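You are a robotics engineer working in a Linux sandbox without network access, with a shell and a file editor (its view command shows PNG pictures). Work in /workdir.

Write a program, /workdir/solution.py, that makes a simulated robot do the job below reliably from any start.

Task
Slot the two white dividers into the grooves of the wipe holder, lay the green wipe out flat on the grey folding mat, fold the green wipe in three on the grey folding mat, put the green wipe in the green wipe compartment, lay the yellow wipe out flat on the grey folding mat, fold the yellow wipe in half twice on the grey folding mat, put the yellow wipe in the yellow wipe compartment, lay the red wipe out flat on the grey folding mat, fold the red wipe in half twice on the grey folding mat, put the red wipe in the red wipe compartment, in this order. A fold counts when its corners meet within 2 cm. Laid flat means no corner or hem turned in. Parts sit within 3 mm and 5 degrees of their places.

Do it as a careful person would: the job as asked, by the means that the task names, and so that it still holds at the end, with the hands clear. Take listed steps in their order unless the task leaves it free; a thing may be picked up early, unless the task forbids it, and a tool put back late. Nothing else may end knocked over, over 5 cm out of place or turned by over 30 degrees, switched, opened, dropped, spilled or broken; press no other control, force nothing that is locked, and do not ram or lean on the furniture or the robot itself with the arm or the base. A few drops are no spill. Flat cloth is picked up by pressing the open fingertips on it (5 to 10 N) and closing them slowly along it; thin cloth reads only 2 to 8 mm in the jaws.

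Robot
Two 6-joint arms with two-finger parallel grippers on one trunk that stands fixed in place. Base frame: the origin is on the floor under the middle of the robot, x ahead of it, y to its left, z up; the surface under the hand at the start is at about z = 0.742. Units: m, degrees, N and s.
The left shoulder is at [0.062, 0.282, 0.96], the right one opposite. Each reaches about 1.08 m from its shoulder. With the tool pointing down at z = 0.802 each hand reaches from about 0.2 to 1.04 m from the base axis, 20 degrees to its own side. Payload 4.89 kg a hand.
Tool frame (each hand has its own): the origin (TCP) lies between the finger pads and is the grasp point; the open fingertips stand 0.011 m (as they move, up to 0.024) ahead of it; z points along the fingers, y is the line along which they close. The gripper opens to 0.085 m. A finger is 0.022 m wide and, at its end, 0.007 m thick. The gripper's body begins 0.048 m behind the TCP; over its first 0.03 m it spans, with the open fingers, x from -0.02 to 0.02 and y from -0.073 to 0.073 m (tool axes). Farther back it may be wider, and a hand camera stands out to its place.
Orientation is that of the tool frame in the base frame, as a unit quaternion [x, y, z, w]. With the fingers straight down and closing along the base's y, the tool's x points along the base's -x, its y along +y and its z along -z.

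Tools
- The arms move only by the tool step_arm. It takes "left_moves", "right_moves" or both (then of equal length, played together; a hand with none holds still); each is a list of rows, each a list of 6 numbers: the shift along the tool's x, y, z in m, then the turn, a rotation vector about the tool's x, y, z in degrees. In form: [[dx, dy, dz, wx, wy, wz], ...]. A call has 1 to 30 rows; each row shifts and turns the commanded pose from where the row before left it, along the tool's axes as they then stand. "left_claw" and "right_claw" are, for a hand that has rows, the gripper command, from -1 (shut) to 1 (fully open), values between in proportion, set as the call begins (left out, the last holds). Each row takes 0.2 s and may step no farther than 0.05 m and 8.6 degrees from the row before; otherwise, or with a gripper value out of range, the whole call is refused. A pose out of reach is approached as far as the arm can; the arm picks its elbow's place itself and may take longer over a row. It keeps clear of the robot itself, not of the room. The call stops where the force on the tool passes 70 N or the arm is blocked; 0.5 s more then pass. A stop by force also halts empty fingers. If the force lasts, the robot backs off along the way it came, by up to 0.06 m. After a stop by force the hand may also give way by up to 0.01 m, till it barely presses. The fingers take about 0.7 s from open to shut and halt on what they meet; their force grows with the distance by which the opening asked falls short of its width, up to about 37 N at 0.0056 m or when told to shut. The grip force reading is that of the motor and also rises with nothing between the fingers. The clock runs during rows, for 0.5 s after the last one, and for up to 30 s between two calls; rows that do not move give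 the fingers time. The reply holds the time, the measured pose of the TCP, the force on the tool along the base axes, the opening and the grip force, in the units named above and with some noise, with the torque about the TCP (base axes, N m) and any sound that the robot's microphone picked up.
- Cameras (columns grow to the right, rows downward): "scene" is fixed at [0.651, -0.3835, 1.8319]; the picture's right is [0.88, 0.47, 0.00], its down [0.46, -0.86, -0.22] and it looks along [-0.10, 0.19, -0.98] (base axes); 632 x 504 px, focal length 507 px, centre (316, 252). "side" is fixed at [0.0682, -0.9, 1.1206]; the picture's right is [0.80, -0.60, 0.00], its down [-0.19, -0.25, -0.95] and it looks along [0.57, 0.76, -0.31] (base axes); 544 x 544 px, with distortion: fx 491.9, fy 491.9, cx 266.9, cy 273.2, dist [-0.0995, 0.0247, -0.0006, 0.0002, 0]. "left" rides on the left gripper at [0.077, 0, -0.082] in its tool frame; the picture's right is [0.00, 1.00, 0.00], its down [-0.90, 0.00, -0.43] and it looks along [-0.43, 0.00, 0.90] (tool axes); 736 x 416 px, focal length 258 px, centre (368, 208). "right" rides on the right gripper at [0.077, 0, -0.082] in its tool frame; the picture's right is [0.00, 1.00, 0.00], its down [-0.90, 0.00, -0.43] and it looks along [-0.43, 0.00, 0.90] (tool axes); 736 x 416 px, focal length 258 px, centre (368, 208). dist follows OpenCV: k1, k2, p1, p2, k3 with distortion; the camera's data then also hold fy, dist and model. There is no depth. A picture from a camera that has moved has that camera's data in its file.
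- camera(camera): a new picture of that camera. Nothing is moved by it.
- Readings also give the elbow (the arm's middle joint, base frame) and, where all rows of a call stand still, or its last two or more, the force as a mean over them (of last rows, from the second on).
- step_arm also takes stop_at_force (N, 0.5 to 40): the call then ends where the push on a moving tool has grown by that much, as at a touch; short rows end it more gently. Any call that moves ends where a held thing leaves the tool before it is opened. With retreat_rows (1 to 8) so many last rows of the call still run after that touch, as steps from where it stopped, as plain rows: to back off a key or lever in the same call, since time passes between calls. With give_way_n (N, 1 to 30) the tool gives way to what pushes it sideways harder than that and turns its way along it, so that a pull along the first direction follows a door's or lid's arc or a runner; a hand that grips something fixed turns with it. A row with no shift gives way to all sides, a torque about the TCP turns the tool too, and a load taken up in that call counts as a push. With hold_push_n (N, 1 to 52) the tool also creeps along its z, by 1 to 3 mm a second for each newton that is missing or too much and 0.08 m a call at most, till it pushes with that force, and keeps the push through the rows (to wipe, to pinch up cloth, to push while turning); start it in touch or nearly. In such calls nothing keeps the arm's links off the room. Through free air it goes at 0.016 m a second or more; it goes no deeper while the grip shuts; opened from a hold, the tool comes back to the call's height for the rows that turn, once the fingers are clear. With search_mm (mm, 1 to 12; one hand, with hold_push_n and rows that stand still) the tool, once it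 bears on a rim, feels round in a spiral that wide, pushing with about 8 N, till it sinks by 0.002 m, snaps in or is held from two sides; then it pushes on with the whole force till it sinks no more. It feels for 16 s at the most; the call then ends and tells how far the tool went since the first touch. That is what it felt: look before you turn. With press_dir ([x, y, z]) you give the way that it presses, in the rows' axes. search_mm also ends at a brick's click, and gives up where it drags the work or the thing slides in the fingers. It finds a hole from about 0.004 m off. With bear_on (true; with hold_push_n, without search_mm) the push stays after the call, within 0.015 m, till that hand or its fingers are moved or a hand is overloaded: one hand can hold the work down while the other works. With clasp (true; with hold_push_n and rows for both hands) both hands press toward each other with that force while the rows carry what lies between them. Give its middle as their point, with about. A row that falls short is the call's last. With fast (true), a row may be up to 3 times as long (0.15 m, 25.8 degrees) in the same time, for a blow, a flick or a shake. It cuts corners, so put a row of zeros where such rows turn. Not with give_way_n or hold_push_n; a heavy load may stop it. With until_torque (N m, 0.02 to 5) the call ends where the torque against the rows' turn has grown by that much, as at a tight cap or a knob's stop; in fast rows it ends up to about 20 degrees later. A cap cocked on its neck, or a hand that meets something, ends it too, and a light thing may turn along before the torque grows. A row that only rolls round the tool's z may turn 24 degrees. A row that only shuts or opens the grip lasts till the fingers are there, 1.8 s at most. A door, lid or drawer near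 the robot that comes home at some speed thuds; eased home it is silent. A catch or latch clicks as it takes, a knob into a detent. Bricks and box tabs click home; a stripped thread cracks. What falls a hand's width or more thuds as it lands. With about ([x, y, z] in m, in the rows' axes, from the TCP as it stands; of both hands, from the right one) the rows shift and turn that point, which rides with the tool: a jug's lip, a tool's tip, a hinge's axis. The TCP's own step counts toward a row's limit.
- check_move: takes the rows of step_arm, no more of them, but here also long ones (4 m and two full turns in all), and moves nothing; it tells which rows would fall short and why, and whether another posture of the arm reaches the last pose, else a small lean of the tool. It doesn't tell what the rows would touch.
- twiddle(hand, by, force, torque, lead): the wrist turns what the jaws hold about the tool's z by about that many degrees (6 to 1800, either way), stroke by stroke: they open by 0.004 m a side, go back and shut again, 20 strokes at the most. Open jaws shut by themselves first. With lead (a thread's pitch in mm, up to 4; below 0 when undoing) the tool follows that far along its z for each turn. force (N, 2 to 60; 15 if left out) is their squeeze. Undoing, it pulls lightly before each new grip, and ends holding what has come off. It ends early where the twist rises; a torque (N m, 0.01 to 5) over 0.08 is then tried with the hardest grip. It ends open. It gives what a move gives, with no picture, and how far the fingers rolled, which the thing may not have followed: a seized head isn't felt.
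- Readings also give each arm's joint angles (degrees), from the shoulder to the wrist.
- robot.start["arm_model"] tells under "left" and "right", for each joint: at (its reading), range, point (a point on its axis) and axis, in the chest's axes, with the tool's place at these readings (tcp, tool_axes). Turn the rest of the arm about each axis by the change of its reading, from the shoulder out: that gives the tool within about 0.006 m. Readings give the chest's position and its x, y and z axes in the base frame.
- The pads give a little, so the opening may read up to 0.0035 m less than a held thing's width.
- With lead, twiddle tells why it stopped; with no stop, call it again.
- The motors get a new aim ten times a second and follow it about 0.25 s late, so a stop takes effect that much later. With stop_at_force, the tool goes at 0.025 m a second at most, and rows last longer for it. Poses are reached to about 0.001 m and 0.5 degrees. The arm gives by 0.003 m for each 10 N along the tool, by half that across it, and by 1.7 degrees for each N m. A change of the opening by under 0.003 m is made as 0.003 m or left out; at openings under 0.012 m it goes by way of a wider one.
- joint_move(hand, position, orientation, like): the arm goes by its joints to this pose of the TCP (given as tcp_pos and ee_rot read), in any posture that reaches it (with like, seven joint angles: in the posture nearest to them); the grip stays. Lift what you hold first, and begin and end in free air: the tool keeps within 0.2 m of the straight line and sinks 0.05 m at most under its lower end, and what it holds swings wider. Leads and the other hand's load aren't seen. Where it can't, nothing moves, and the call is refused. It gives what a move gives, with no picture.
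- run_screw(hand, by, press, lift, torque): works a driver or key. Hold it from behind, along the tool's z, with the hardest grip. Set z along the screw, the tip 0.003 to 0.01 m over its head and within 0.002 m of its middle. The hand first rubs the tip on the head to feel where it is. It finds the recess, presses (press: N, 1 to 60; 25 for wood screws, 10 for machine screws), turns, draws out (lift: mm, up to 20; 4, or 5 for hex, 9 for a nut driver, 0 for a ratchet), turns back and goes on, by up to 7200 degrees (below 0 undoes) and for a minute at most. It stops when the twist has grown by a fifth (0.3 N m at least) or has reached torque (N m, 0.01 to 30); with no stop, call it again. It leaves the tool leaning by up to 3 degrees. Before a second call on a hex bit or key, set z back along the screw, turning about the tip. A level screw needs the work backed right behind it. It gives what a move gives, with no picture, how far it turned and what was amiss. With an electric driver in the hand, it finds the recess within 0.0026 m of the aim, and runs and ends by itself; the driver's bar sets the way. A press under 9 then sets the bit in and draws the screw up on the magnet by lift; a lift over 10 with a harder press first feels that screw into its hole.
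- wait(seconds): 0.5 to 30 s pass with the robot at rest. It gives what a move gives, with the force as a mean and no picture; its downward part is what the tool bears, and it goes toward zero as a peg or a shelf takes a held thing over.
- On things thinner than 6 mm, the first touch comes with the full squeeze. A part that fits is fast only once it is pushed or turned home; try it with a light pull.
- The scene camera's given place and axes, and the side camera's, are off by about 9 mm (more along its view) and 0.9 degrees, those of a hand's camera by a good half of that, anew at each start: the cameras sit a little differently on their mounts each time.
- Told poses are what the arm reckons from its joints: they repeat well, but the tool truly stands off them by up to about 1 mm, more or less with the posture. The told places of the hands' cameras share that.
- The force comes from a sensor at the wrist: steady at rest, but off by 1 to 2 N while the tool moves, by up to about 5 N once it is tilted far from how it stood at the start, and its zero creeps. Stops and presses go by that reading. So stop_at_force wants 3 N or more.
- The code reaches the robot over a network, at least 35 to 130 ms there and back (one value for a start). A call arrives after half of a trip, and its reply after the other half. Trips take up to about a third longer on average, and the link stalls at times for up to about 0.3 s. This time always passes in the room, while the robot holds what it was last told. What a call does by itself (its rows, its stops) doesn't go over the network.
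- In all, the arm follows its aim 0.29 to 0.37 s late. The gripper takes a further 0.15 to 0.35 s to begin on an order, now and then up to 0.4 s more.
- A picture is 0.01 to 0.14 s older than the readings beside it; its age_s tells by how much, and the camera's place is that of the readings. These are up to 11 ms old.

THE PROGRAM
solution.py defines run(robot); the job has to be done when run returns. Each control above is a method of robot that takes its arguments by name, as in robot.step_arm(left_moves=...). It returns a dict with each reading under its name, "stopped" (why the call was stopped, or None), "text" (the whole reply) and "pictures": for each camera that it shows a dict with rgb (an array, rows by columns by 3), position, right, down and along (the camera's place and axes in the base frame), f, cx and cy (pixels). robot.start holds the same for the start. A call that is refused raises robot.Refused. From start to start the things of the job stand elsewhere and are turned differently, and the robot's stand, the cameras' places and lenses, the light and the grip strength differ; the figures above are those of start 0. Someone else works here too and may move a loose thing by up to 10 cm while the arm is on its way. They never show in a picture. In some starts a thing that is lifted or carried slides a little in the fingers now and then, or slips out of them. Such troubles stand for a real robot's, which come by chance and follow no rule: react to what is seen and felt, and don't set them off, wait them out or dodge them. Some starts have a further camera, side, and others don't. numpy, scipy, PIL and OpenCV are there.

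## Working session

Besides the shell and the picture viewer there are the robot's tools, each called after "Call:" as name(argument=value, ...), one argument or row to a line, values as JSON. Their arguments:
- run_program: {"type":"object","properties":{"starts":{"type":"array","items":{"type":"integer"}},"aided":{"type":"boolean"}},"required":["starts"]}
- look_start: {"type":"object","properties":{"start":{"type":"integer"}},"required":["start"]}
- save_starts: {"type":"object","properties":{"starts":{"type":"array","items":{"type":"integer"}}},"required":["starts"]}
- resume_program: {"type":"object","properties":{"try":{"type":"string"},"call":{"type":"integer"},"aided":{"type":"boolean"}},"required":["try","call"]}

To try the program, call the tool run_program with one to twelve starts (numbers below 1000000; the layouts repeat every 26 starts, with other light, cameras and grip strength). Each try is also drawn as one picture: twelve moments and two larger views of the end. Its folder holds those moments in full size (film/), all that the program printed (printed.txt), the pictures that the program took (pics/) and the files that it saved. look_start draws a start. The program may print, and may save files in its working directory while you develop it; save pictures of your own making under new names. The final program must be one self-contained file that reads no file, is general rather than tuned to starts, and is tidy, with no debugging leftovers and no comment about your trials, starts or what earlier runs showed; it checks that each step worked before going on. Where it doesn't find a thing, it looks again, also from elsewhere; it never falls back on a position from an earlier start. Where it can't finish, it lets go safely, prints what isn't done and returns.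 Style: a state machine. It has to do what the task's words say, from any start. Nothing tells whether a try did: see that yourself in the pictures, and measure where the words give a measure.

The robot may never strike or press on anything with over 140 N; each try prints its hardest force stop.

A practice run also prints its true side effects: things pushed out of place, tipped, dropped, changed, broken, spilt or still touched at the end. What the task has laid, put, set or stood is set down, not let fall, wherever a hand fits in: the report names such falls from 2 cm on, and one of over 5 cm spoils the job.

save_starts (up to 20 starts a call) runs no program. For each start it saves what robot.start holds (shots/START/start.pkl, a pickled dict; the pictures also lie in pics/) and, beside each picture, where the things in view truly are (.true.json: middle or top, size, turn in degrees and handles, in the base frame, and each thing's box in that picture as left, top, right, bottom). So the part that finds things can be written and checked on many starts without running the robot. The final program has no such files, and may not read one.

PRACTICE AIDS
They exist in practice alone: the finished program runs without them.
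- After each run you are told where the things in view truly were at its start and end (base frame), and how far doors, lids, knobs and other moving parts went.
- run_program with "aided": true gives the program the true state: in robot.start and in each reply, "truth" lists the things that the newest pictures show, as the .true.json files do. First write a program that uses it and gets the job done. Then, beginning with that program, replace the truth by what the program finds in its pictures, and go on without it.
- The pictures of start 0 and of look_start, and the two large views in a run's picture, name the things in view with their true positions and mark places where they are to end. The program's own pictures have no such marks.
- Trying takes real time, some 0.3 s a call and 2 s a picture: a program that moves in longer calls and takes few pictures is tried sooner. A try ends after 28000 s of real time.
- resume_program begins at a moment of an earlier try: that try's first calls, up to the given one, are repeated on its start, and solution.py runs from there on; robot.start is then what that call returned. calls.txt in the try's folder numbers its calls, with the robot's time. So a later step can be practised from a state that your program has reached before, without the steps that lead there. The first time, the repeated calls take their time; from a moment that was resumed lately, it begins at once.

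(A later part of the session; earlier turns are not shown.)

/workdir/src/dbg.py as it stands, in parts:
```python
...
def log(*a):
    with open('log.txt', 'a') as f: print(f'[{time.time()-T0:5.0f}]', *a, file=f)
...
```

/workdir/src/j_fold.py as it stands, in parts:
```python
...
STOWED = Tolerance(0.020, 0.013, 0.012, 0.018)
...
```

```bash
cd /workdir && cat src/h_cloth.py src/i_flat.py
```

```text
# ---------------------------------------------------------------- handling cloth

PLY = 0.001                 # thickness of one layer
BITE = 0.034                # how much cloth a pinch gathers at a hem
PINCH_OPENING = 0.039
HELD = 0.0005               # the jaws read more than this with cloth between them
JAMMED = 0.0055             # and more than this where the gathered cloth stands crosswise between them


def tip_shortfall(opening):
    """How far the fingertips stand back from their shut position at this opening."""
    return 0.0567 - np.sqrt(0.057 ** 2 - (opening / 2 - 0.006) ** 2)


def spreading_lean(apart):
    """Hands that work close together lean away from each other."""
    return float(np.interp(apart, (0.10, 0.23), (30.0, 0.0)))


@dataclass(frozen=True)
class Grip:
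    """A pinch across an edge of a wipe. The inner finger stays where it is set down on the cloth;
    the outer one runs along the ground and gathers all layers against it."""
    edge: np.ndarray
    inward: np.ndarray
    yaw: float
    layers: int = 1
    lean: float = 0.0       # about the closing line, the fingers pointing along the yaw
    ground: float = MAT_Z
    bite: float = BITE
    tug: float = 0.0        # so far the inner finger first draws the top layer inward, which curls a fold up
    hover = 0.003

    @property
    def opening(self):
        return self.bite + 0.005 + self.tug

    @property
    def push(self):
        return (7.0, 7.0, 10.0, 15.0, 15.0)[self.layers]

    @property
    def drift(self):
        return at(self.tug * self.inward, 0.0)

    @property
    def stages(self):
        if self.layers < 3:
            return 0.026, 0.013, 0.0
        return tuple(np.linspace(self.opening, 0.014, round(self.bite / 0.01) + 1)[0 if self.tug else 1:])

    def pose(self, opening):
        """The hand tilts as it shuts, so that the outer finger stays down."""
        gap = max(opening, 0.006)
        rise = (1.0, 2.0, 1.5, 3.5, 2.5)[self.layers] * PLY
        slope = rise / ((self.opening if self.layers < 2 else gap) + FINGER)
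        height = self.ground + slope * (gap / 2 + FINGER) + 0.011 * abs(np.sin(np.radians(self.lean)))
        lean = np.degrees(np.arcsin(slope)) * self.inward + self.lean * toward(self.yaw)
        pose = Pose.with_tip(at(self.edge + (self.bite - gap / 2) * self.inward, height), self.yaw, lean)
        return pose.shifted(tip_shortfall(opening) * pose.axes[:, 2])


@dataclass(frozen=True)
class Ridge:
    """A pinch on the line of a fold, which runs along the yaw. Both fingers draw the cloth in and raise it."""
    middle: np.ndarray
    yaw: float
    opening, hover, push, drift, stages = 0.045, 0.004, 7.0, (0.0, 0.0, 0.0), (0.0343, 0.0237, 0.013)

    def pose(self, opening):
        pose = Pose.with_tip(at(self.middle, MAT_Z), self.yaw)
        return pose.shifted(tip_shortfall(opening) * pose.axes[:, 2])


class Cloth:
    """What the hands do with a wipe."""

    def __init__(self, cell):
        self.cell, self.arms = cell, cell.arms

    def fitted(self, hand, grip):
        """The grip, leaned as far as the arm's reach asks for; None if it is out of reach."""
        out = np.sign((grip.edge - self.arms.shoulder[hand][:2]) @ toward(grip.yaw))
        for extra in range(0, 31, 3):
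            leaned = replace(grip, lean=grip.lean + out * extra)
            pose = leaned.pose(grip.opening)
            if min(self.arms.spare_reach(hand, p) for p in (pose, pose.raised(0.045))) > 0.01:
                return leaned
            if out * grip.lean < 0:
                break
        return None

    def holds(self, hands):
        return all(self.arms.opening(h) > HELD for h in hands)

    def approach(self, poses, opening, colour, shape):
        """Brings the hands down to their poses, after a last look whether the wipe still lies as `shape` has it."""
        self.cell.travel(self.cell.make_room({h: pose.raised(0.042) for h, pose in poses.items()}), opening=opening)
        if has_moved(self.cell.look(next(iter(poses))), colour, shape):
            raise StepFailed("the wipe has been moved")
        if self.arms.move(poses, step=0.022):
            raise StepFailed("a hand met something above the wipe")

    def pinch(self, grips, colour, shape):
        opening = max(grip.opening for grip in grips.values())
        self.approach({h: grip.pose(opening).raised(grip.hover) for h, grip in grips.items()}, opening, colour, shape)
        self.gather(grips)

    def gather(self, grips):
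        """Presses the open fingertips on the cloth and closes them slowly along it."""
        arms, kind = self.arms, max(grips.values(), key=lambda grip: grip.push)
        poses = {h: grip.pose(kind.opening) for h, grip in grips.items()}
        arms.grip(grips, None, rest=2, hold_push_n=kind.push)
        for opening in kind.stages:
            if kind.stages[-1]: dbg_stage(self, grips)  #DBG
            lift = {h: arms.aim[h].pos[2] - poses[h].pos[2] for h in grips}
            poses = {h: grip.pose(opening).shifted(grip.drift) for h, grip in grips.items()}
            arms.move({h: poses[h].raised(lift[h]) for h in grips}, opening=opening, hold_push_n=kind.push)
        if kind.stages[-1]:
            dbg_stage(self, grips)  #DBG
            arms.move({h: arms.aim[h].raised(0.0003 * kind.push) for h in grips})
            arms.grip(grips, 0.0)
        else:
            self.settle(grips)
        log('PINCH', [(h[0], getattr(g, 'layers', 'R'), round(getattr(g, 'lean', 0)), arms.opening(h)) for h, g in grips.items()])  #DBG
        if not self.holds(grips):
            raise StepFailed("the pinch did not catch the wipe")

    def settle(self, hands):
        """Shuts the jaws firmly; where the gathered cloth jams them, they ease and shut again."""
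        arms = self.arms
        if max(arms.opening(h) for h in hands) > 0.003:
            arms.grip(hands, 0.0)
        jammed = [h for h in hands if arms.opening(h) > JAMMED]
        if jammed:
            arms.grip(jammed, max(arms.opening(h) for h in jammed) + 0.006)
            arms.grip(jammed, 0.0)

    def carry(self, paths, **options):
        """Leads the holding hands through their poses."""
        arms = self.arms
        stopped = arms.move({h: [arms.within_reach(h, p) for p in path] for h, path in paths.items()}, **options)
        if not self.holds(paths):
            raise StepFailed("the wipe slipped from the fingers")
        short = max(dist(arms.measured(h).tip, path[-1].tip) for h, path in paths.items())
        if (stopped or short > 0.02) and "stop_at_force" not in options:
            raise StepFailed("a hand was held up on its way")

    def smooth_off(self, ways, layers):
        """Lets go, and strokes the gathered edge flat with the hind finger."""
        arms, opening = self.arms, 0.05
        arms.grip(ways, opening)
        paths = {}
        for h, way in ways.items():
            here = arms.aim[h]
            level = here.raised(MAT_Z + (layers + 3.5) * PLY - tip_shortfall(opening) - here.tip[2])
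            reach = opening / 2 + BITE + 0.006
            paths[h] = [level, level.shifted(at(reach * way, 0.0)), level.shifted(at(reach * way, 0.05))]
        arms.move({h: [arms.within_reach(h, p, level=True) for p in path] for h, path in paths.items()}, step=0.014)

    def draw_out(self, hand):
        """Hangs the wipe from one hand and lays it out aslant across the mat."""
        mat, here = self.cell.mat, self.arms.aim[hand]
        start, end = mat.place((-0.15, -0.10)), mat.place((0.11, 0.15))
        way = unit(end - start)
        yaw = heading(way) - 90
        self.carry({hand: [Pose.with_tip(at(here.tip, MAT_Z + 0.32), here.yaw),
                           Pose.with_tip(at(start, MAT_Z + 0.39), yaw)]}, ease=4)
        self.carry({hand: [Pose.with_tip(at(start, MAT_Z + 0.33), yaw),
                           Pose.with_tip(at(end, MAT_Z + 0.010), yaw)]}, step=0.04, ease=4)
        self.smooth_off({hand: way}, 4)

    def spread(self):
        """Hangs the wipe taut between both hands and draws it over the table's edge onto the mat."""
        mat, arms = self.cell.mat, self.arms

        def poses(width, lean, *places):
            middle = 0.012 + max(0.0, width / 2 - 0.13)
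            yaws = {h: mat.turn - 90 * SIDE[h] for h in HANDS}
            return {h: [Pose.with_tip(at(mat.place((x, middle + SIDE[h] * width / 2)), MAT_Z + z), yaws[h],
                                      lean * toward(yaws[h])) for x, z in places] for h in HANDS}

        width = dist(arms.aim["left"].tip, arms.aim["right"].tip)
        lean = spreading_lean(width)
        paths = poses(width, lean, (-0.12, 0.30), (-0.215, 0.30))
        self.carry({h: [arms.aim[h].raised(0.10)] + paths[h] for h in HANDS}, ease=3)
        self.carry(poses(0.37, lean, (-0.215, 0.30)), step=0.01, stop_at_force=3)
        width = dist(arms.aim["left"].tip, arms.aim["right"].tip) - 0.006
        log('width', round(width, 3))  #DBG
        self.carry(poses(width, spreading_lean(width), (-0.215, 0.20), (-0.08, 0.12), (0.105, 0.006)), step=0.035, ease=4)
        self.smooth_off({h: toward(mat.turn) for h in HANDS}, 1)

    def stroke(self, hand, start, end):
        """Strokes just above the cloth with the shut fingers, which lays down what stands up."""
        yaw = wrap(heading(end - start) + 90, 180)
        first, last = (Pose.with_tip(at(p, MAT_Z + 3.5 * PLY), yaw) for p in (start, end))
        path = [self.arms.within_reach(hand, p) for p in (first.raised(0.04), first, last, last.raised(0.04))]
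        self.cell.travel(self.cell.make_room({hand: path[0]}), opening=0.0)
        self.arms.move({hand: path[1:]}, step=0.016)

    def let_go(self):
        """Frees the hands after a mishap. A wipe that hangs from a hand is laid on the mat first."""
        arms, self.cell.keeper = self.arms, None
        holding = [h for h in HANDS if HELD < arms.opening(h) < 0.02 and arms.aim[h].tip[2] > MAT_Z + 0.03]
        for hand in HANDS:
            if hand not in holding[:1] and arms.opening(hand) < 0.03:
                arms.grip([hand], PINCH_OPENING)
        if holding:
            hand, other = holding[0], OTHER[holding[0]]
            arms.move({other: arms.within_reach(other, arms.aim[other].shifted((0.0, 0.06 * SIDE[other], 0.06)))})
            self.cell.travel({other: self.cell.parked(other)})
            self.draw_out(hand)

# ---------------------------------------------------------------- laying a wipe out flat

KEEP_OUT_MIDDLE, KEEP_OUT_HALF = (0.035, 0.0), (0.215, 0.176)       # the holder with the dividers' rack
MOST_MISSING = 0.0135       # a corner of the outline that is blunter than this is turned in


class Sheet:
    """A wipe's outline, compared with the quadrilateral that its sides make."""

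    def __init__(self, shape):
        self.shape, self.corners = shape, shape.frame_corners()
        following = np.roll(self.corners, -1, axis=0)
        self.sides = np.linalg.norm(following - self.corners, axis=1)
        self.middle = self.corners.mean(axis=0)
        self.missing = np.array([-shape.depth(c) for c in self.corners])
        self.dents = np.array([max(-shape.depth(a + t * (b - a)) for t in np.linspace(0.15, 0.85, 15))
                               for a, b in zip(self.corners, following)])
        diagonals = np.linalg.norm(self.corners[:2] - self.corners[2:], axis=1)
        self.skew = abs(diagonals[0] - diagonals[1])

    def is_open(self):
        return self.sides.min() > 0.85 * WIPE_SIDE and np.ptp(self.sides) < 0.025 and self.dents.max() < 0.015

    def is_flat(self):
        return (self.is_open() and np.ptp(self.sides) < 0.014 and self.skew < 0.02
                and self.dents.max() < 0.007 and self.missing.max() < MOST_MISSING)

    def is_square_to(self, frame):
        return abs(wrap(heading(self.corners[1] - self.corners[0]) - frame.turn, 90)) < 12

    def size_in(self, frame):
        """The lengths of the right and the left side, and those of the near and the far side."""
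        near_right, far_right, far_left, near_left = self.in_frame(frame)
        return np.array([(dist(near_right, far_right), dist(near_left, far_left)),
                         (dist(near_right, near_left), dist(far_right, far_left))])

    def in_frame(self, frame):
        """The corners in the order near right, far right, far left, near left."""
        first = np.argmin(frame.local(self.corners).sum(axis=1))
        return np.roll(self.corners, -first, axis=0)


def squareness(corner):
    """From 0 to 1: how much a corner of the outline looks like one of the wipe's own."""
    angle = np.exp(-0.5 * ((corner.angle - 90) / 9) ** 2)
    sharp = np.exp(-0.5 * (max(0.0, corner.blunt - 0.004) / 0.005) ** 2)
    return float(angle * sharp * np.interp(min(corner.lengths), (0.0, 0.05), (0.3, 1.0)))


@dataclass(frozen=True)
class Hold:
    """A place on the outline where a hand may pinch; `along` is the way of the edge there."""
    point: np.ndarray
    inward: np.ndarray
    along: np.ndarray


def edge_hold(shape, index):
    return Hold(shape.points[index], shape.inward(index), perp(shape.inward(index)))


def corner_hold(corner, side, distance=0.018):
    along = corner.edges[side]
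    return Hold(corner.point + distance * along, perp(along) * (1, -1)[side], along)


def pair_grips(left, right, mat):
    """Grips for the two hands, and their worth: best abreast, and so that spreading turns the wipe over."""
    across = left.point - right.point
    line, lean = wrap(heading(across) - mat.turn - 90), spreading_lean(np.linalg.norm(across))
    turned_over = sum(np.sign(cross(hold.inward, across)) for hold in (left, right))
    grips = {}
    for h, hold in (("left", left), ("right", right)):
        facing = mat.turn + line - 90 * SIDE[h]
        grips[h] = Grip(hold.point, hold.inward, facing + wrap(heading(hold.along) - facing, 180), lean=lean)
    return np.interp(abs(line), (55, 95, 112, 115), (1.0, 0.6, 0.5, 0.0)) * (0.8 + 0.1 * turned_over), grips


def spreading_choices(shape):
    """Pairs of holds by which the wipe may be spread, each with a score."""
    corners = [c for c in shape.corners() if squareness(c) > 0.15]
    for k, a in enumerate(corners):
        for b in corners[:k]:
            way, apart = unit(b.point - a.point), dist(a.point, b.point)
            if apart < WIPE_SIDE + 0.025:
                sides = [int(np.argmax([edge @ w for edge in c.edges])) for c, w in ((a, way), (b, -way))]
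                facing = min(a.edges[sides[0]] @ way, -b.edges[sides[1]] @ way)
                score = squareness(a) * squareness(b) * np.interp(facing, (-0.3, 0.9), (0.4, 1.0))
                if apart > WIPE_SIDE - 0.012 and min(a.lengths[sides[0]], b.lengths[sides[1]]) > 0.7 * apart:
                    score *= 2.5        # a whole hem
                yield score * (1.0 if sides[0] != sides[1] else 0.7), corner_hold(a, sides[0]), corner_hold(b, sides[1])
        for side, length in enumerate(a.lengths):
            length = min(length, WIPE_SIDE)
            yield (0.45 * squareness(a) * length / WIPE_SIDE, corner_hold(a, side),
                   corner_hold(a, side, length - 0.025))
        for index in range(0, len(shape.points), 15):
            hold = edge_hold(shape, index)
            way, apart = unit(hold.point - a.point), dist(hold.point, a.point)
            side = int(np.argmax([edge @ way for edge in a.edges]))
            if apart < WIPE_SIDE and abs(hold.along @ way) > 0.5 and shape.depth(hold.point + BITE * hold.inward) > 0.008:
                yield 0.1 * squareness(a) * apart / WIPE_SIDE, corner_hold(a, side), hold


def hanging_choices(shape):
    """Holds by which one hand may take up the wipe: score, hold and the layers to reckon with."""
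    for corner in shape.corners():
        if corner.angle > 60 and corner.blunt < 0.012:
            for side, length in enumerate(corner.lengths):
                yield (0.4 + squareness(corner)) * np.interp(length, (0.0, 0.1), (0.7, 1.0)), corner_hold(corner, side, 0.03), 2
    for index in range(0, len(shape.points), 20):
        hold = edge_hold(shape, index)
        outlying = dist(hold.point, shape.middle) / WIPE_SIDE
        if shape.depth(hold.point + BITE * hold.inward) > 0.008:
            yield 0.4 * outlying, hold, 2
        for depth in (0.04, 0.07):
            middle = hold.point + depth * hold.inward
            if shape.depth(middle) > 0.025:
                for way in (hold.inward, hold.along):
                    yield 0.1 * outlying / (1 + 20 * depth), Hold(middle - BITE / 2 * way, way, perp(way)), 0


class Flattener:
    """Lays a crumpled wipe out on the mat, by hanging it from one hand or spreading it between two."""

    def __init__(self, cell, cloth, colour):
        self.cell, self.cloth, self.colour = cell, cloth, colour
        self.chance = np.random.default_rng(0)
        self.missed = []        # where pinches failed since the wipe was last lifted
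        self.areas = []         # of the outlines from which it was spread
        self.top_corner = None  # of a folded wipe: the way from its middle to where the top layer has a free corner

    def is_stuck(self, shape):
        """Spreading does not open a wipe whose layers come up together."""
        no_gain = len(self.areas) >= 3 and max(*self.areas[-2:], shape.area) < 1.1 * self.areas[-3]
        return no_gain or self.top_corner is not None

    def placed(self, hand, grip):
        """The grip, set on the ground under it; None where the hand does not fit or reach."""
        holder, middle = self.cell.holder, grip.edge + 0.4 * BITE * grip.inward
        across = Frame(middle, heading(grip.inward))
        hand_corners = holder.local(across.place(rectangle((0.0, 0.0), (0.052, 0.024))))
        if self.cell.mat.local(across.place(rectangle((0.0, 0.0), (0.027, 0.011))))[:, 0].min() < -MAT_HALF[0] - 0.018:
            return None
        if (np.abs(hand_corners - KEEP_OUT_MIDDLE) - KEEP_OUT_HALF).max(axis=1).min() > 0.0:
            return self.cloth.fitted(hand, grip)
        for colour, half in COMPARTMENT_HALF.items():
            if np.all(np.abs(hand_corners - LABELS[colour]) < half):
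                return self.cloth.fitted(hand, replace(grip, ground=FLOOR_Z))
        return None

    def best(self, choices):
        """The best choice of grips that the hands can make; chance keeps it from going round in circles."""
        def worth(choice):
            score, grips = choice
            misses = sum(dist(grip.edge, place) < 0.025 for grip in grips.values() for place in self.missed)
            return score * self.chance.uniform(0.85, 1.15) * 0.4 ** misses

        for score, grips in sorted(choices, key=worth, reverse=True):
            grips = {h: self.placed(h, grip) for h, grip in grips.items()}
            if all(grips.values()) and not self.cell.arms.would_meet({h: g.pose(g.opening) for h, g in grips.items()}):
                log('CHOICE', round(score, 2), [(h[0], self.cell.mat.local(g.edge).round(3), round(g.yaw), g.layers) for h, g in grips.items()])  #DBG
                return grips
        return None

    def take(self, grips, shape):
        self.missed += [grip.edge for grip in grips.values()]
        self.cloth.pinch(grips, self.colour, shape)
        self.missed = []

    def spreading_grips(self, shape):
        mat, choices = self.cell.mat, []
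        for score, first, second in spreading_choices(shape):
            for worth, grips in (pair_grips(first, second, mat), pair_grips(second, first, mat)):
                if worth > 0 and dist(first.point, second.point) > 0.11:
                    choices.append((score * worth, grips))
        return self.best(choices)

    def spread(self, shape, grips):
        self.take(grips, shape)
        self.areas.append(shape.area)
        self.cloth.spread()

    def draw_out(self, shape):
        choices, top_layer_only = [], self.is_stuck(shape)
        for score, hold, layers in hanging_choices(shape):
            if self.top_corner is not None:
                score *= np.exp(40 * (hold.point - shape.middle) @ self.top_corner) * (0.1 if layers else 1.0)
            for hand in HANDS:
                azimuth = heading(hold.point - self.cell.arms.shoulder[hand][:2])
                grip = Grip(hold.point, hold.inward, azimuth + wrap(heading(hold.along) - azimuth, 180), layers)
                weight = 1.0 if SIDE[hand] * (self.cell.mat.local(hold.point)[1] + 0.1) > 0 else 0.3
                choices.append((score * weight * (0.01 if top_layer_only and layers else 1.0), {hand: grip}))
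        grips = self.best(choices)
        if grips is None:
            raise StepFailed("no hand can get at the wipe")
        self.take(grips, shape)
        self.areas, self.top_corner = [], None
        self.cloth.draw_out(*grips)

    def stroke_corners(self, sheet):
        for corner, missing in zip(sheet.corners, sheet.missing):
            if missing > 0.010:
                way = unit(corner - sheet.middle)
                hand = "left" if self.cell.mat.local(corner)[1] > 0 else "right"
                self.cloth.stroke(hand, corner - (2 * missing + 0.035) * way, corner + 0.008 * way)
```

```bash
cd /workdir && grep -h -B1 -A1 -E "^.{8}SIZE -1" runs/12[89]_start*/log.txt runs/130_start*/log.txt | grep -E "SIZE|TRUE" | head -80; grep -n "P\[" src/*.py | grep -v "#DBG" | grep -v dbg.py; cat dev/load.py
```

```text
[  418] SIZE -1 [[5.0, 1.0], [-3.0, -17.0]] blunt 5 setback 27 dent [1. 2. 2. 0.]
[  431] SIZE -1 [[5.0, 0.0], [5.0, -10.0]] blunt 10 setback 14 dent [4. 2. 0. 0.]
[  480] SIZE -1 [[1.0, 29.0], [-17.0, -9.0]] blunt 24 setback 33 dent [7. 5. 1. 3.]
[  494] SIZE -1 [[5.0, 22.0], [-13.0, 5.0]] blunt 17 setback 34 dent [3. 4. 7. 1.]
[  442] SIZE -1 [[-1.0, 10.0], [-8.0, -20.0]] blunt 9 setback -5 dent [1. 3. 2. 1.]
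[  458] SIZE -1 [[42.0, 15.0], [-12.0, -2.0]] blunt 40 setback 4 dent [ 2.  3. 31. 20.]
[  453] SIZE -1 [[8.0, 26.0], [-18.0, -18.0]] blunt 30 setback 30 dent [ 3. 12.  9.  2.]
[  468] SIZE -1 [[9.0, 26.0], [-2.0, 3.0]] blunt 36 setback 14 dent [ 2. 22. 10.  2.]
[  469] SIZE -1 [[2.0, -3.0], [-38.0, -23.0]] blunt 10 setback -5 dent [5. 1. 1. 4.]
[  483] SIZE -1 [[2.0, -3.0], [-23.0, -9.0]] blunt 5 setback -5 dent [4. 1. 2. 4.]
[  522] SIZE -1 [[17.0, 26.0], [-27.0, -29.0]] blunt 24 setback 27 dent [1. 7. 5. 1.]
[  537] SIZE -1 [[13.0, 28.0], [-24.0, -5.0]] blunt 30 setback 8 dent [ 2. 13.  3.  1.]
[  409] SIZE -1 [[20.0, 20.0], [-3.0, -13.0]] blunt 25 setback 12 dent [ 9. 11.  1.  4.]
[  423] SIZE -1 [[20.0, 20.0], [-11.0, -5.0]] blunt 28 setback 16 dent [12.  6.  1.  4.]
[  448] SIZE -1 [[4.0, 2.0], [-5.0, -6.0]] blunt 3 setback 6 dent [1. 2. 1. 2.]
[  461] SIZE -1 [[4.0, 2.0], [-2.0, -5.0]] blunt 4 setback 4 dent [0. 3. 1. 1.]
[  514] SIZE -1 [[24.0, 27.0], [-36.0, -21.0]] blunt 25 setback 22 dent [2. 9. 6. 3.]
[  528] SIZE -1 [[27.0, 26.0], [-35.0, -13.0]] blunt 26 setback 22 dent [ 2. 10.  7.  3.]
[  407] SIZE -1 [[6.0, 4.0], [-3.0, -13.0]] blunt 5 setback -3 dent [ 3.  1.  1. -0.]
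[  421] SIZE -1 [[7.0, 3.0], [3.0, -8.0]] blunt 8 setback -2 dent [ 5.  1.  1. -0.]
[  316] SIZE -1 [[24.0, -5.0], [-36.0, -4.0]] blunt 14 setback 32 dent [2. 3. 2. 8.]
[  329] SIZE -1 [[22.0, -5.0], [-5.0, 16.0]] blunt 14 setback -5 dent [3. 3. 2. 8.]
[  411] SIZE -1 [[28.0, 19.0], [-17.0, 1.0]] blunt 19 setback 37 dent [ 7. 16.  7.  2.]
[  423] SIZE -1 [[29.0, 15.0], [-9.0, 11.0]] blunt 20 setback 35 dent [ 8. 13.  7.  2.]
[  440] SIZE -1 [[5.0, 1.0], [-13.0, -10.0]] blunt 4 setback 15 dent [1. 1. 2. 1.]
[  451] SIZE -1 [[5.0, 1.0], [-1.0, -6.0]] blunt 6 setback 12 dent [0. 1. 2. 1.]
[  506] SIZE -1 [[-5.0, -1.0], [-16.0, -5.0]] blunt 8 setback 11 dent [2. 1. 2. 4.]
[  517] SIZE -1 [[-6.0, -1.0], [3.0, -1.0]] blunt 9 setback 6 dent [2. 2. 3. 3.]
[  340] SIZE -1 [[6.0, 1.0], [-15.0, -31.0]] blunt 10 setback 5 dent [2. 4. 2. 1.]
[  355] SIZE -1 [[5.0, 2.0], [5.0, -15.0]] blunt 12 setback -3 dent [1. 3. 2. 1.]
[  548] SIZE -1 [[2.0, 1.0], [-15.0, -11.0]] blunt 10 setback 11 dent [1. 3. 1. 1.]
[  559] SIZE -1 [[2.0, 3.0], [-6.0, -9.0]] blunt 9 setback 18 dent [3. 1. 1. 2.]
[  382] SIZE -1 [[30.0, 10.0], [-18.0, -0.0]] blunt 12 setback 5 dent [ 3.  3. 12.  5.]
[  394] SIZE -1 [[33.0, 6.0], [-5.0, 8.0]] blunt 16 setback 10 dent [ 3.  4. 10.  5.]
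[  506] SIZE -1 [[5.0, 4.0], [-10.0, -16.0]] blunt 8 setback 10 dent [1. 1. 1. 1.]
[  519] SIZE -1 [[5.0, 3.0], [-3.0, -13.0]] blunt 10 setback 10 dent [2. 1. 1. 1.]
[  492] SIZE -1 [[-4.0, 4.0], [-23.0, -12.0]] blunt 10 setback 10 dent [4. 1. 2. 2.]
[  505] SIZE -1 [[-5.0, 4.0], [-8.0, -1.0]] blunt 10 setback 2 dent [3. 1. 2. 2.]
[  331] SIZE -1 [[3.0, 5.0], [-21.0, -4.0]] blunt 11 setback 16 dent [1. 4. 1. 0.]
[  345] SIZE -1 [[3.0, 4.0], [-11.0, -2.0]] blunt 8 setback 8 dent [1. 2. 1. 1.]
[  419] SIZE -1 [[26.0, 10.0], [-24.0, -17.0]] blunt 23 setback 24 dent [ 7. 20.  6.  1.]
[  431] SIZE -1 [[20.0, 7.0], [-9.0, 2.0]] blunt 18 setback 18 dent [ 4. 14.  2.  1.]
[  371] SIZE -1 [[4.0, 1.0], [-8.0, -17.0]] blunt 6 setback 4 dent [1. 1. 1. 1.]
[  384] SIZE -1 [[5.0, -0.0], [3.0, -8.0]] blunt 10 setback 12 dent [4. 1. 1. 1.]
[  366] SIZE -1 [[18.0, -5.0], [-27.0, -29.0]] blunt 6 setback 8 dent [1. 3. 1. 0.]
[  379] SIZE -1 [[17.0, -5.0], [-7.0, -5.0]] blunt 8 setback 8 dent [2. 2. 1. 1.]
[  270] SIZE -1 [[4.0, 6.0], [-7.0, 0.0]] blunt 7 setback 20 dent [3. 1. 1. 2.]
[  285] SIZE -1 [[4.0, 6.0], [3.0, 3.0]] blunt 8 setback 19 dent [2. 1. 1. 2.]
[  488] SIZE -1 [[4.0, 4.0], [-6.0, -11.0]] blunt 2 setback 12 dent [1. 2. 1. 1.]
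[  499] SIZE -1 [[4.0, 4.0], [1.0, -4.0]] blunt 4 setback 12 dent [0. 1. 1. 1.]
[  356] SIZE -1 [[4.0, 4.0], [-0.0, -16.0]] blunt 10 setback 3 dent [0. 2. 1. 1.]
[  367] SIZE -1 [[4.0, 2.0], [2.0, -5.0]] blunt 12 setback 10 dent [1. 3. 1. 1.]
[  389] SIZE -1 [[25.0, -9.0], [-8.0, -19.0]] blunt 13 setback 17 dent [2. 1. 2. 7.]
[  402] SIZE -1 [[24.0, -8.0], [-5.0, -15.0]] blunt 13 setback 18 dent [2. 0. 2. 7.]
[  421] SIZE -1 [[3.0, 0.0], [-12.0, -13.0]] blunt 10 setback 16 dent [0. 1. 2. 1.]
[  433] SIZE -1 [[3.0, -0.0], [-1.0, -8.0]] blunt 6 setback 14 dent [0. 1. 1. 1.]
[  396] SIZE -1 [[9.0, 18.0], [-10.0, -9.0]] blunt 16 setback 8 dent [2. 3. 8. 0.]
[  410] SIZE -1 [[14.0, 10.0], [4.0, -1.0]] blunt 15 setback 6 dent [2. 9. 1. 2.]
[  320] SIZE -1 [[4.0, 24.0], [-29.0, -14.0]] blunt 22 setback 33 dent [1. 8. 5. 1.]
[  331] SIZE -1 [[4.0, 4.0], [-3.0, -8.0]] blunt 9 setback 8 dent [3. 0. 1. 1.]
src/j_fold.py:128:            return self.swing(way + P['gshift'] * perp(way), (0.03, 0.045, 0.0), (0.075, 0.088, 0.0), (0.10, 0.086, 0.2 * lean),
src/j_fold.py:129:                              (0.135, 0.045, 0.67 * lean), (0.5625 * self.side + P['gfar'], 0.009, lean))
src/j_fold.py:277:        arms, bite = self.arms, P['gbite']
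src/j_fold.py:280:        grip = Grip(right, unit(left - right), heading(left - right) - 90, 3, bite=bite, tug=P['gtug'])
import sys,pickle,glob,json,os
sys.path.insert(0,'/workdir/dev')
from mont import montage
for f in ['a_head','dbg']+[os.path.basename(p)[:-3] for p in sorted(glob.glob('/workdir/src/[b-z]_*.py'))]:
    exec(compile(open(f'/workdir/src/{f}.py').read(),f,'exec'))
def log(*a): print(*a)
def start_truth(i):
    T={}
    for c in ('scene','left','right'):
        for t in json.load(open(f'/workdir/shots/{i}/pics/000_{c}.true.json'))['things']: T.setdefault(t['name'],t)
    return T
```

```bash
cd /workdir && cat dev/gs.py; cat > dev/gv.py <<'EOF'
import sys,re,glob,numpy as np
for run in sys.argv[1:]:
  for d in sorted(glob.glob(f'runs/{run}_start*')):
    try: L=open(d+'/log.txt').read().split('\n')
    except: continue
    last=None
    for l in L:
        m=re.search(r'TRUE (look1|STOWED) g \S+ (.*?)( max2d.*)?$',l)
        if m:
            c=np.array([[float(x) for x in p.split(',')] for p in m.group(2).split()]); last=(m.group(1),c)
        if 'SIZE' in l and last:
            tag,c=last; last=None
            o=np.argsort(c[:,1]); h=c[o[:2]]; t=c[o[2:]]
            h=h[np.argsort(h[:,0])]; t=t[np.argsort(t[:,0])]
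            print(d[5:].ljust(14),tag.ljust(6),'head gap %3.0f lead %3.0f tail gap %3.0f lead %3.0f len %3.0f %3.0f |'%(h[1,0]-h[0,0],h[1,1]-h[0,1],t[1,0]-t[0,0],t[1,1]-t[0,1],t[0,1]-h[0,1],t[1,1]-h[1,1]),l[l.index('SIZE')+5:])
EOF
python3 dev/gv.py 128 129 130 | grep STOWED
```

```text
"""green strips: per TRUE line, (x gap, y lead of bottom over top) at tail and head, in the strip's own axes"""
import sys,re,numpy as np
run=sys.argv[1]
for k in sys.argv[2:]:
    out=[]
    for l in open(f'runs/{run}_start{k}/log.txt'):
        m=re.search(r'TRUE (look1|pinched up|pinched|STOWED) g \S+ (.*)',l)
        if m:
            c=np.array([[float(v) for v in p.split(',')] for p in m.group(2).split()[:4]])
            c=c[np.argsort(-c[:,1])]; t,h=c[:2],c[2:]
            ax=t.mean(0)[:2]-h.mean(0)[:2]; ax/=np.linalg.norm(ax); px=np.array([ax[1],-ax[0]])
            s=''
            for e in (t,h):
                e=e[np.argsort(e[:,:2]@px)]; d=e[1,:2]-e[0,:2]; s+=' %3.0f,%+3.0f z%2.0f'%(d@px,d@ax,e[0,2])
            out.append(m.group(1)[-2:]+':'+s)
        m=re.search(r"PINCH \[\('r', 3, \S+ (\S+)\)",l)
        if m: out.append('o%.1f'%(1000*float(m.group(1))))
        m=re.search(r'(VERDICT \w+|FAILED .*)',l)
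        if m: out.append(m.group(1).replace('VERDICT ','')[:24])
    print(k,' | '.join(out))
128_start0     STOWED head gap  78 lead   0 tail gap  76 lead  11 len 261 272 | -1 [[5.0, 1.0], [-3.0, -17.0]] blunt 5 setback 27 dent [1. 2. 2. 0.]
128_start0     STOWED head gap  74 lead   4 tail gap  76 lead  11 len 267 274 | -1 [[5.0, 0.0], [5.0, -10.0]] blunt 10 setback 14 dent [4. 2. 0. 0.]
128_start10    STOWED head gap  76 lead   6 tail gap  76 lead  19 len 252 265 | -1 [[1.0, 29.0], [-17.0, -9.0]] blunt 24 setback 33 dent [7. 5. 1. 3.]
128_start10    STOWED head gap  79 lead  19 tail gap  76 lead  19 len 263 263 | -1 [[5.0, 22.0], [-13.0, 5.0]] blunt 17 setback 34 dent [3. 4. 7. 1.]
128_start19    STOWED head gap  99 lead   0 tail gap  75 lead   6 len 257 263 | -1 [[-1.0, 10.0], [-8.0, -20.0]] blunt 9 setback -5 dent [1. 3. 2. 1.]
128_start19    STOWED head gap 102 lead  22 tail gap  75 lead   8 len 269 255 | -1 [[42.0, 15.0], [-12.0, -2.0]] blunt 40 setback 4 dent [ 2.  3. 31. 20.]
128_start2     STOWED head gap  82 lead  11 tail gap  71 lead  19 len 255 263 | -1 [[8.0, 26.0], [-18.0, -18.0]] blunt 30 setback 30 dent [ 3. 12.  9.  2.]
128_start2     STOWED head gap  77 lead  17 tail gap  71 lead  19 len 269 271 | -1 [[9.0, 26.0], [-2.0, 3.0]] blunt 36 setback 14 dent [ 2. 22. 10.  2.]
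128_start22    STOWED head gap  66 lead  18 tail gap  88 lead   7 len 254 243 | -1 [[2.0, -3.0], [-38.0, -23.0]] blunt 10 setback -5 dent [5. 1. 1. 4.]
128_start22    STOWED head gap  88 lead  35 tail gap  88 lead   7 len 267 239 | -1 [[2.0, -3.0], [-23.0, -9.0]] blunt 5 setback -5 dent [4. 1. 2. 4.]
128_start24    STOWED head gap  72 lead   8 tail gap 111 lead   8 len 243 243 | -1 [[17.0, 26.0], [-27.0, -29.0]] blunt 24 setback 27 dent [1. 7. 5. 1.]
128_start24    STOWED head gap  64 lead   2 tail gap 111 lead   8 len 244 250 | -1 [[13.0, 28.0], [-24.0, -5.0]] blunt 30 setback 8 dent [ 2. 13.  3.  1.]
128_start25    STOWED head gap  70 lead   0 tail gap 109 lead  12 len 260 272 | -1 [[20.0, 20.0], [-3.0, -13.0]] blunt 25 setback 12 dent [ 9. 11.  1.  4.]
128_start25    STOWED head gap  67 lead  -5 tail gap 109 lead  12 len 255 272 | -1 [[20.0, 20.0], [-11.0, -5.0]] blunt 28 setback 16 dent [12.  6.  1.  4.]
128_start5     STOWED head gap  89 lead  -2 tail gap  85 lead  -2 len 274 274 | -1 [[4.0, 2.0], [-5.0, -6.0]] blunt 3 setback 6 dent [1. 2. 1. 2.]
128_start5     STOWED head gap  91 lead  -1 tail gap  86 lead  -2 len 275 274 | -1 [[4.0, 2.0], [-2.0, -5.0]] blunt 4 setback 4 dent [0. 3. 1. 1.]
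128_start7     STOWED head gap  63 lead   9 tail gap 112 lead   5 len 253 249 | -1 [[24.0, 27.0], [-36.0, -21.0]] blunt 25 setback 22 dent [2. 9. 6. 3.]
128_start7     STOWED head gap  74 lead  13 tail gap 112 lead   6 len 243 236 | -1 [[27.0, 26.0], [-35.0, -13.0]] blunt 26 setback 22 dent [ 2. 10.  7.  3.]
128_start8     STOWED head gap  78 lead   4 tail gap  78 lead   8 len 266 270 | -1 [[6.0, 4.0], [-3.0, -13.0]] blunt 5 setback -3 dent [ 3.  1.  1. -0.]
128_start8     STOWED head gap  74 lead   5 tail gap  78 lead   8 len 272 275 | -1 [[7.0, 3.0], [3.0, -8.0]] blunt 8 setback -2 dent [ 5.  1.  1. -0.]
129_start0     STOWED head gap  82 lead  20 tail gap  25 lead  19 len 262 261 | -1 [[24.0, -5.0], [-36.0, -4.0]] blunt 14 setback 32 dent [2. 3. 2. 8.]
129_start0     STOWED head gap  93 lead  24 tail gap  25 lead  19 len 273 268 | -1 [[22.0, -5.0], [-5.0, 16.0]] blunt 14 setback -5 dent [3. 3. 2. 8.]
129_start1     STOWED head gap  92 lead   6 tail gap  30 lead  28 len 253 275 | -1 [[28.0, 19.0], [-17.0, 1.0]] blunt 19 setback 37 dent [ 7. 16.  7.  2.]
129_start1     STOWED head gap  95 lead   9 tail gap  30 lead  28 len 257 276 | -1 [[29.0, 15.0], [-9.0, 11.0]] blunt 20 setback 35 dent [ 8. 13.  7.  2.]
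129_start10    STOWED head gap  78 lead  10 tail gap  76 lead   6 len 268 264 | -1 [[5.0, 1.0], [-13.0, -10.0]] blunt 4 setback 15 dent [1. 1. 2. 1.]
129_start10    STOWED head gap  83 lead   7 tail gap  76 lead   6 len 273 272 | -1 [[5.0, 1.0], [-1.0, -6.0]] blunt 6 setback 12 dent [0. 1. 2. 1.]
129_start19    STOWED head gap  77 lead  11 tail gap  65 lead  24 len 254 267 | -1 [[-5.0, -1.0], [-16.0, -5.0]] blunt 8 setback 11 dent [2. 1. 2. 4.]
129_start19    STOWED head gap  81 lead  18 tail gap  65 lead  24 len 266 272 | -1 [[-6.0, -1.0], [3.0, -1.0]] blunt 9 setback 6 dent [2. 2. 3. 3.]
129_start2     STOWED head gap  77 lead   1 tail gap  85 lead -13 len 254 240 | -1 [[6.0, 1.0], [-15.0, -31.0]] blunt 10 setback 5 dent [2. 4. 2. 1.]
129_start2     STOWED head gap  79 lead  19 tail gap  85 lead -13 len 269 237 | -1 [[5.0, 2.0], [5.0, -15.0]] blunt 12 setback -3 dent [1. 3. 2. 1.]
129_start24    STOWED head gap  64 lead   2 tail gap  74 lead -18 len 264 244 | -1 [[2.0, 1.0], [-15.0, -11.0]] blunt 10 setback 11 dent [1. 3. 1. 1.]
129_start24    STOWED head gap  68 lead  -1 tail gap  74 lead -18 len 269 252 | -1 [[2.0, 3.0], [-6.0, -9.0]] blunt 9 setback 18 dent [3. 1. 1. 2.]
129_start25    STOWED head gap  83 lead   5 tail gap  43 lead  19 len 257 271 | -1 [[30.0, 10.0], [-18.0, -0.0]] blunt 12 setback 5 dent [ 3.  3. 12.  5.]
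129_start25    STOWED head gap  82 lead  15 tail gap  43 lead  19 len 269 273 | -1 [[33.0, 6.0], [-5.0, 8.0]] blunt 16 setback 10 dent [ 3.  4. 10.  5.]
129_start5     STOWED head gap  64 lead  -5 tail gap  79 lead   4 len 255 264 | -1 [[5.0, 4.0], [-10.0, -16.0]] blunt 8 setback 10 dent [1. 1. 1. 1.]
129_start5     STOWED head gap  62 lead  -2 tail gap  79 lead   4 len 261 267 | -1 [[5.0, 3.0], [-3.0, -13.0]] blunt 10 setback 10 dent [2. 1. 1. 1.]
129_start7     STOWED head gap  77 lead  10 tail gap  42 lead  -8 len 258 240 | -1 [[-4.0, 4.0], [-23.0, -12.0]] blunt 10 setback 10 dent [4. 1. 2. 2.]
129_start7     STOWED head gap  81 lead  18 tail gap  42 lead  -8 len 269 243 | -1 [[-5.0, 4.0], [-8.0, -1.0]] blunt 10 setback 2 dent [3. 1. 2. 2.]
129_start8     STOWED head gap  76 lead  16 tail gap  96 lead  13 len 260 257 | -1 [[3.0, 5.0], [-21.0, -4.0]] blunt 11 setback 16 dent [1. 4. 1. 0.]
129_start8     STOWED head gap  75 lead  16 tail gap  96 lead  13 len 269 266 | -1 [[3.0, 4.0], [-11.0, -2.0]] blunt 8 setback 8 dent [1. 2. 1. 1.]
130_start0     STOWED head gap  70 lead  18 tail gap  86 lead   0 len 260 242 | -1 [[26.0, 10.0], [-24.0, -17.0]] blunt 23 setback 24 dent [ 7. 20.  6.  1.]
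130_start0     STOWED head gap  79 lead  45 tail gap  86 lead  -1 len 268 222 | -1 [[20.0, 7.0], [-9.0, 2.0]] blunt 18 setback 18 dent [ 4. 14.  2.  1.]
130_start1     STOWED head gap  82 lead  -3 tail gap  74 lead  14 len 254 271 | -1 [[4.0, 1.0], [-8.0, -17.0]] blunt 6 setback 4 dent [1. 1. 1. 1.]
130_start1     STOWED head gap  74 lead   7 tail gap  74 lead  14 len 265 272 | -1 [[5.0, -0.0], [3.0, -8.0]] blunt 10 setback 12 dent [4. 1. 1. 1.]
130_start19    STOWED head gap  64 lead   4 tail gap 104 lead   3 len 255 254 | -1 [[18.0, -5.0], [-27.0, -29.0]] blunt 6 setback 8 dent [1. 3. 1. 0.]
130_start19    STOWED head gap  71 lead  26 tail gap 104 lead   3 len 270 247 | -1 [[17.0, -5.0], [-7.0, -5.0]] blunt 8 setback 8 dent [2. 2. 1. 1.]
130_start2     STOWED head gap  88 lead   9 tail gap  76 lead   9 len 268 268 | -1 [[4.0, 6.0], [-7.0, 0.0]] blunt 7 setback 20 dent [3. 1. 1. 2.]
130_start2     STOWED head gap  89 lead   7 tail gap  76 lead   9 len 271 273 | -1 [[4.0, 6.0], [3.0, 3.0]] blunt 8 setback 19 dent [2. 1. 1. 2.]
130_start20    STOWED head gap  74 lead   7 tail gap  79 lead   2 len 270 265 | -1 [[4.0, 4.0], [-6.0, -11.0]] blunt 2 setback 12 dent [1. 2. 1. 1.]
130_start20    STOWED head gap  76 lead   4 tail gap  79 lead   2 len 274 272 | -1 [[4.0, 4.0], [1.0, -4.0]] blunt 4 setback 12 dent [0. 1. 1. 1.]
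130_start23    STOWED head gap  82 lead   2 tail gap  79 lead  14 len 262 274 | -1 [[4.0, 4.0], [-0.0, -16.0]] blunt 10 setback 3 dent [0. 2. 1. 1.]
130_start23    STOWED head gap  82 lead   6 tail gap  78 lead  13 len 269 276 | -1 [[4.0, 2.0], [2.0, -5.0]] blunt 12 setback 10 dent [1. 3. 1. 1.]
130_start24    STOWED head gap  76 lead   0 tail gap 107 lead  22 len 245 267 | -1 [[25.0, -9.0], [-8.0, -19.0]] blunt 13 setback 17 dent [2. 1. 2. 7.]
130_start24    STOWED head gap  74 lead  -3 tail gap 107 lead  23 len 236 262 | -1 [[24.0, -8.0], [-5.0, -15.0]] blunt 13 setback 18 dent [2. 0. 2. 7.]
130_start25    STOWED head gap  78 lead  16 tail gap  70 lead  15 len 262 261 | -1 [[3.0, 0.0], [-12.0, -13.0]] blunt 10 setback 16 dent [0. 1. 2. 1.]
130_start25    STOWED head gap  78 lead  21 tail gap  70 lead  15 len 273 267 | -1 [[3.0, -0.0], [-1.0, -8.0]] blunt 6 setback 14 dent [0. 1. 1. 1.]
130_start5     STOWED head gap  74 lead  10 tail gap  76 lead  14 len 268 272 | -1 [[9.0, 18.0], [-10.0, -9.0]] blunt 16 setback 8 dent [2. 3. 8. 0.]
130_start5     STOWED head gap  73 lead  12 tail gap  76 lead  14 len 273 275 | -1 [[14.0, 10.0], [4.0, -1.0]] blunt 15 setback 6 dent [2. 9. 1. 2.]
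130_start8     STOWED head gap  73 lead   3 tail gap  76 lead   2 len 258 257 | -1 [[4.0, 24.0], [-29.0, -14.0]] blunt 22 setback 33 dent [1. 8. 5. 1.]
130_start8     STOWED head gap  83 lead  -2 tail gap  76 lead   2 len 267 271 | -1 [[4.0, 4.0], [-3.0, -8.0]] blunt 9 setback 8 dent [3. 0. 1. 1.]
```

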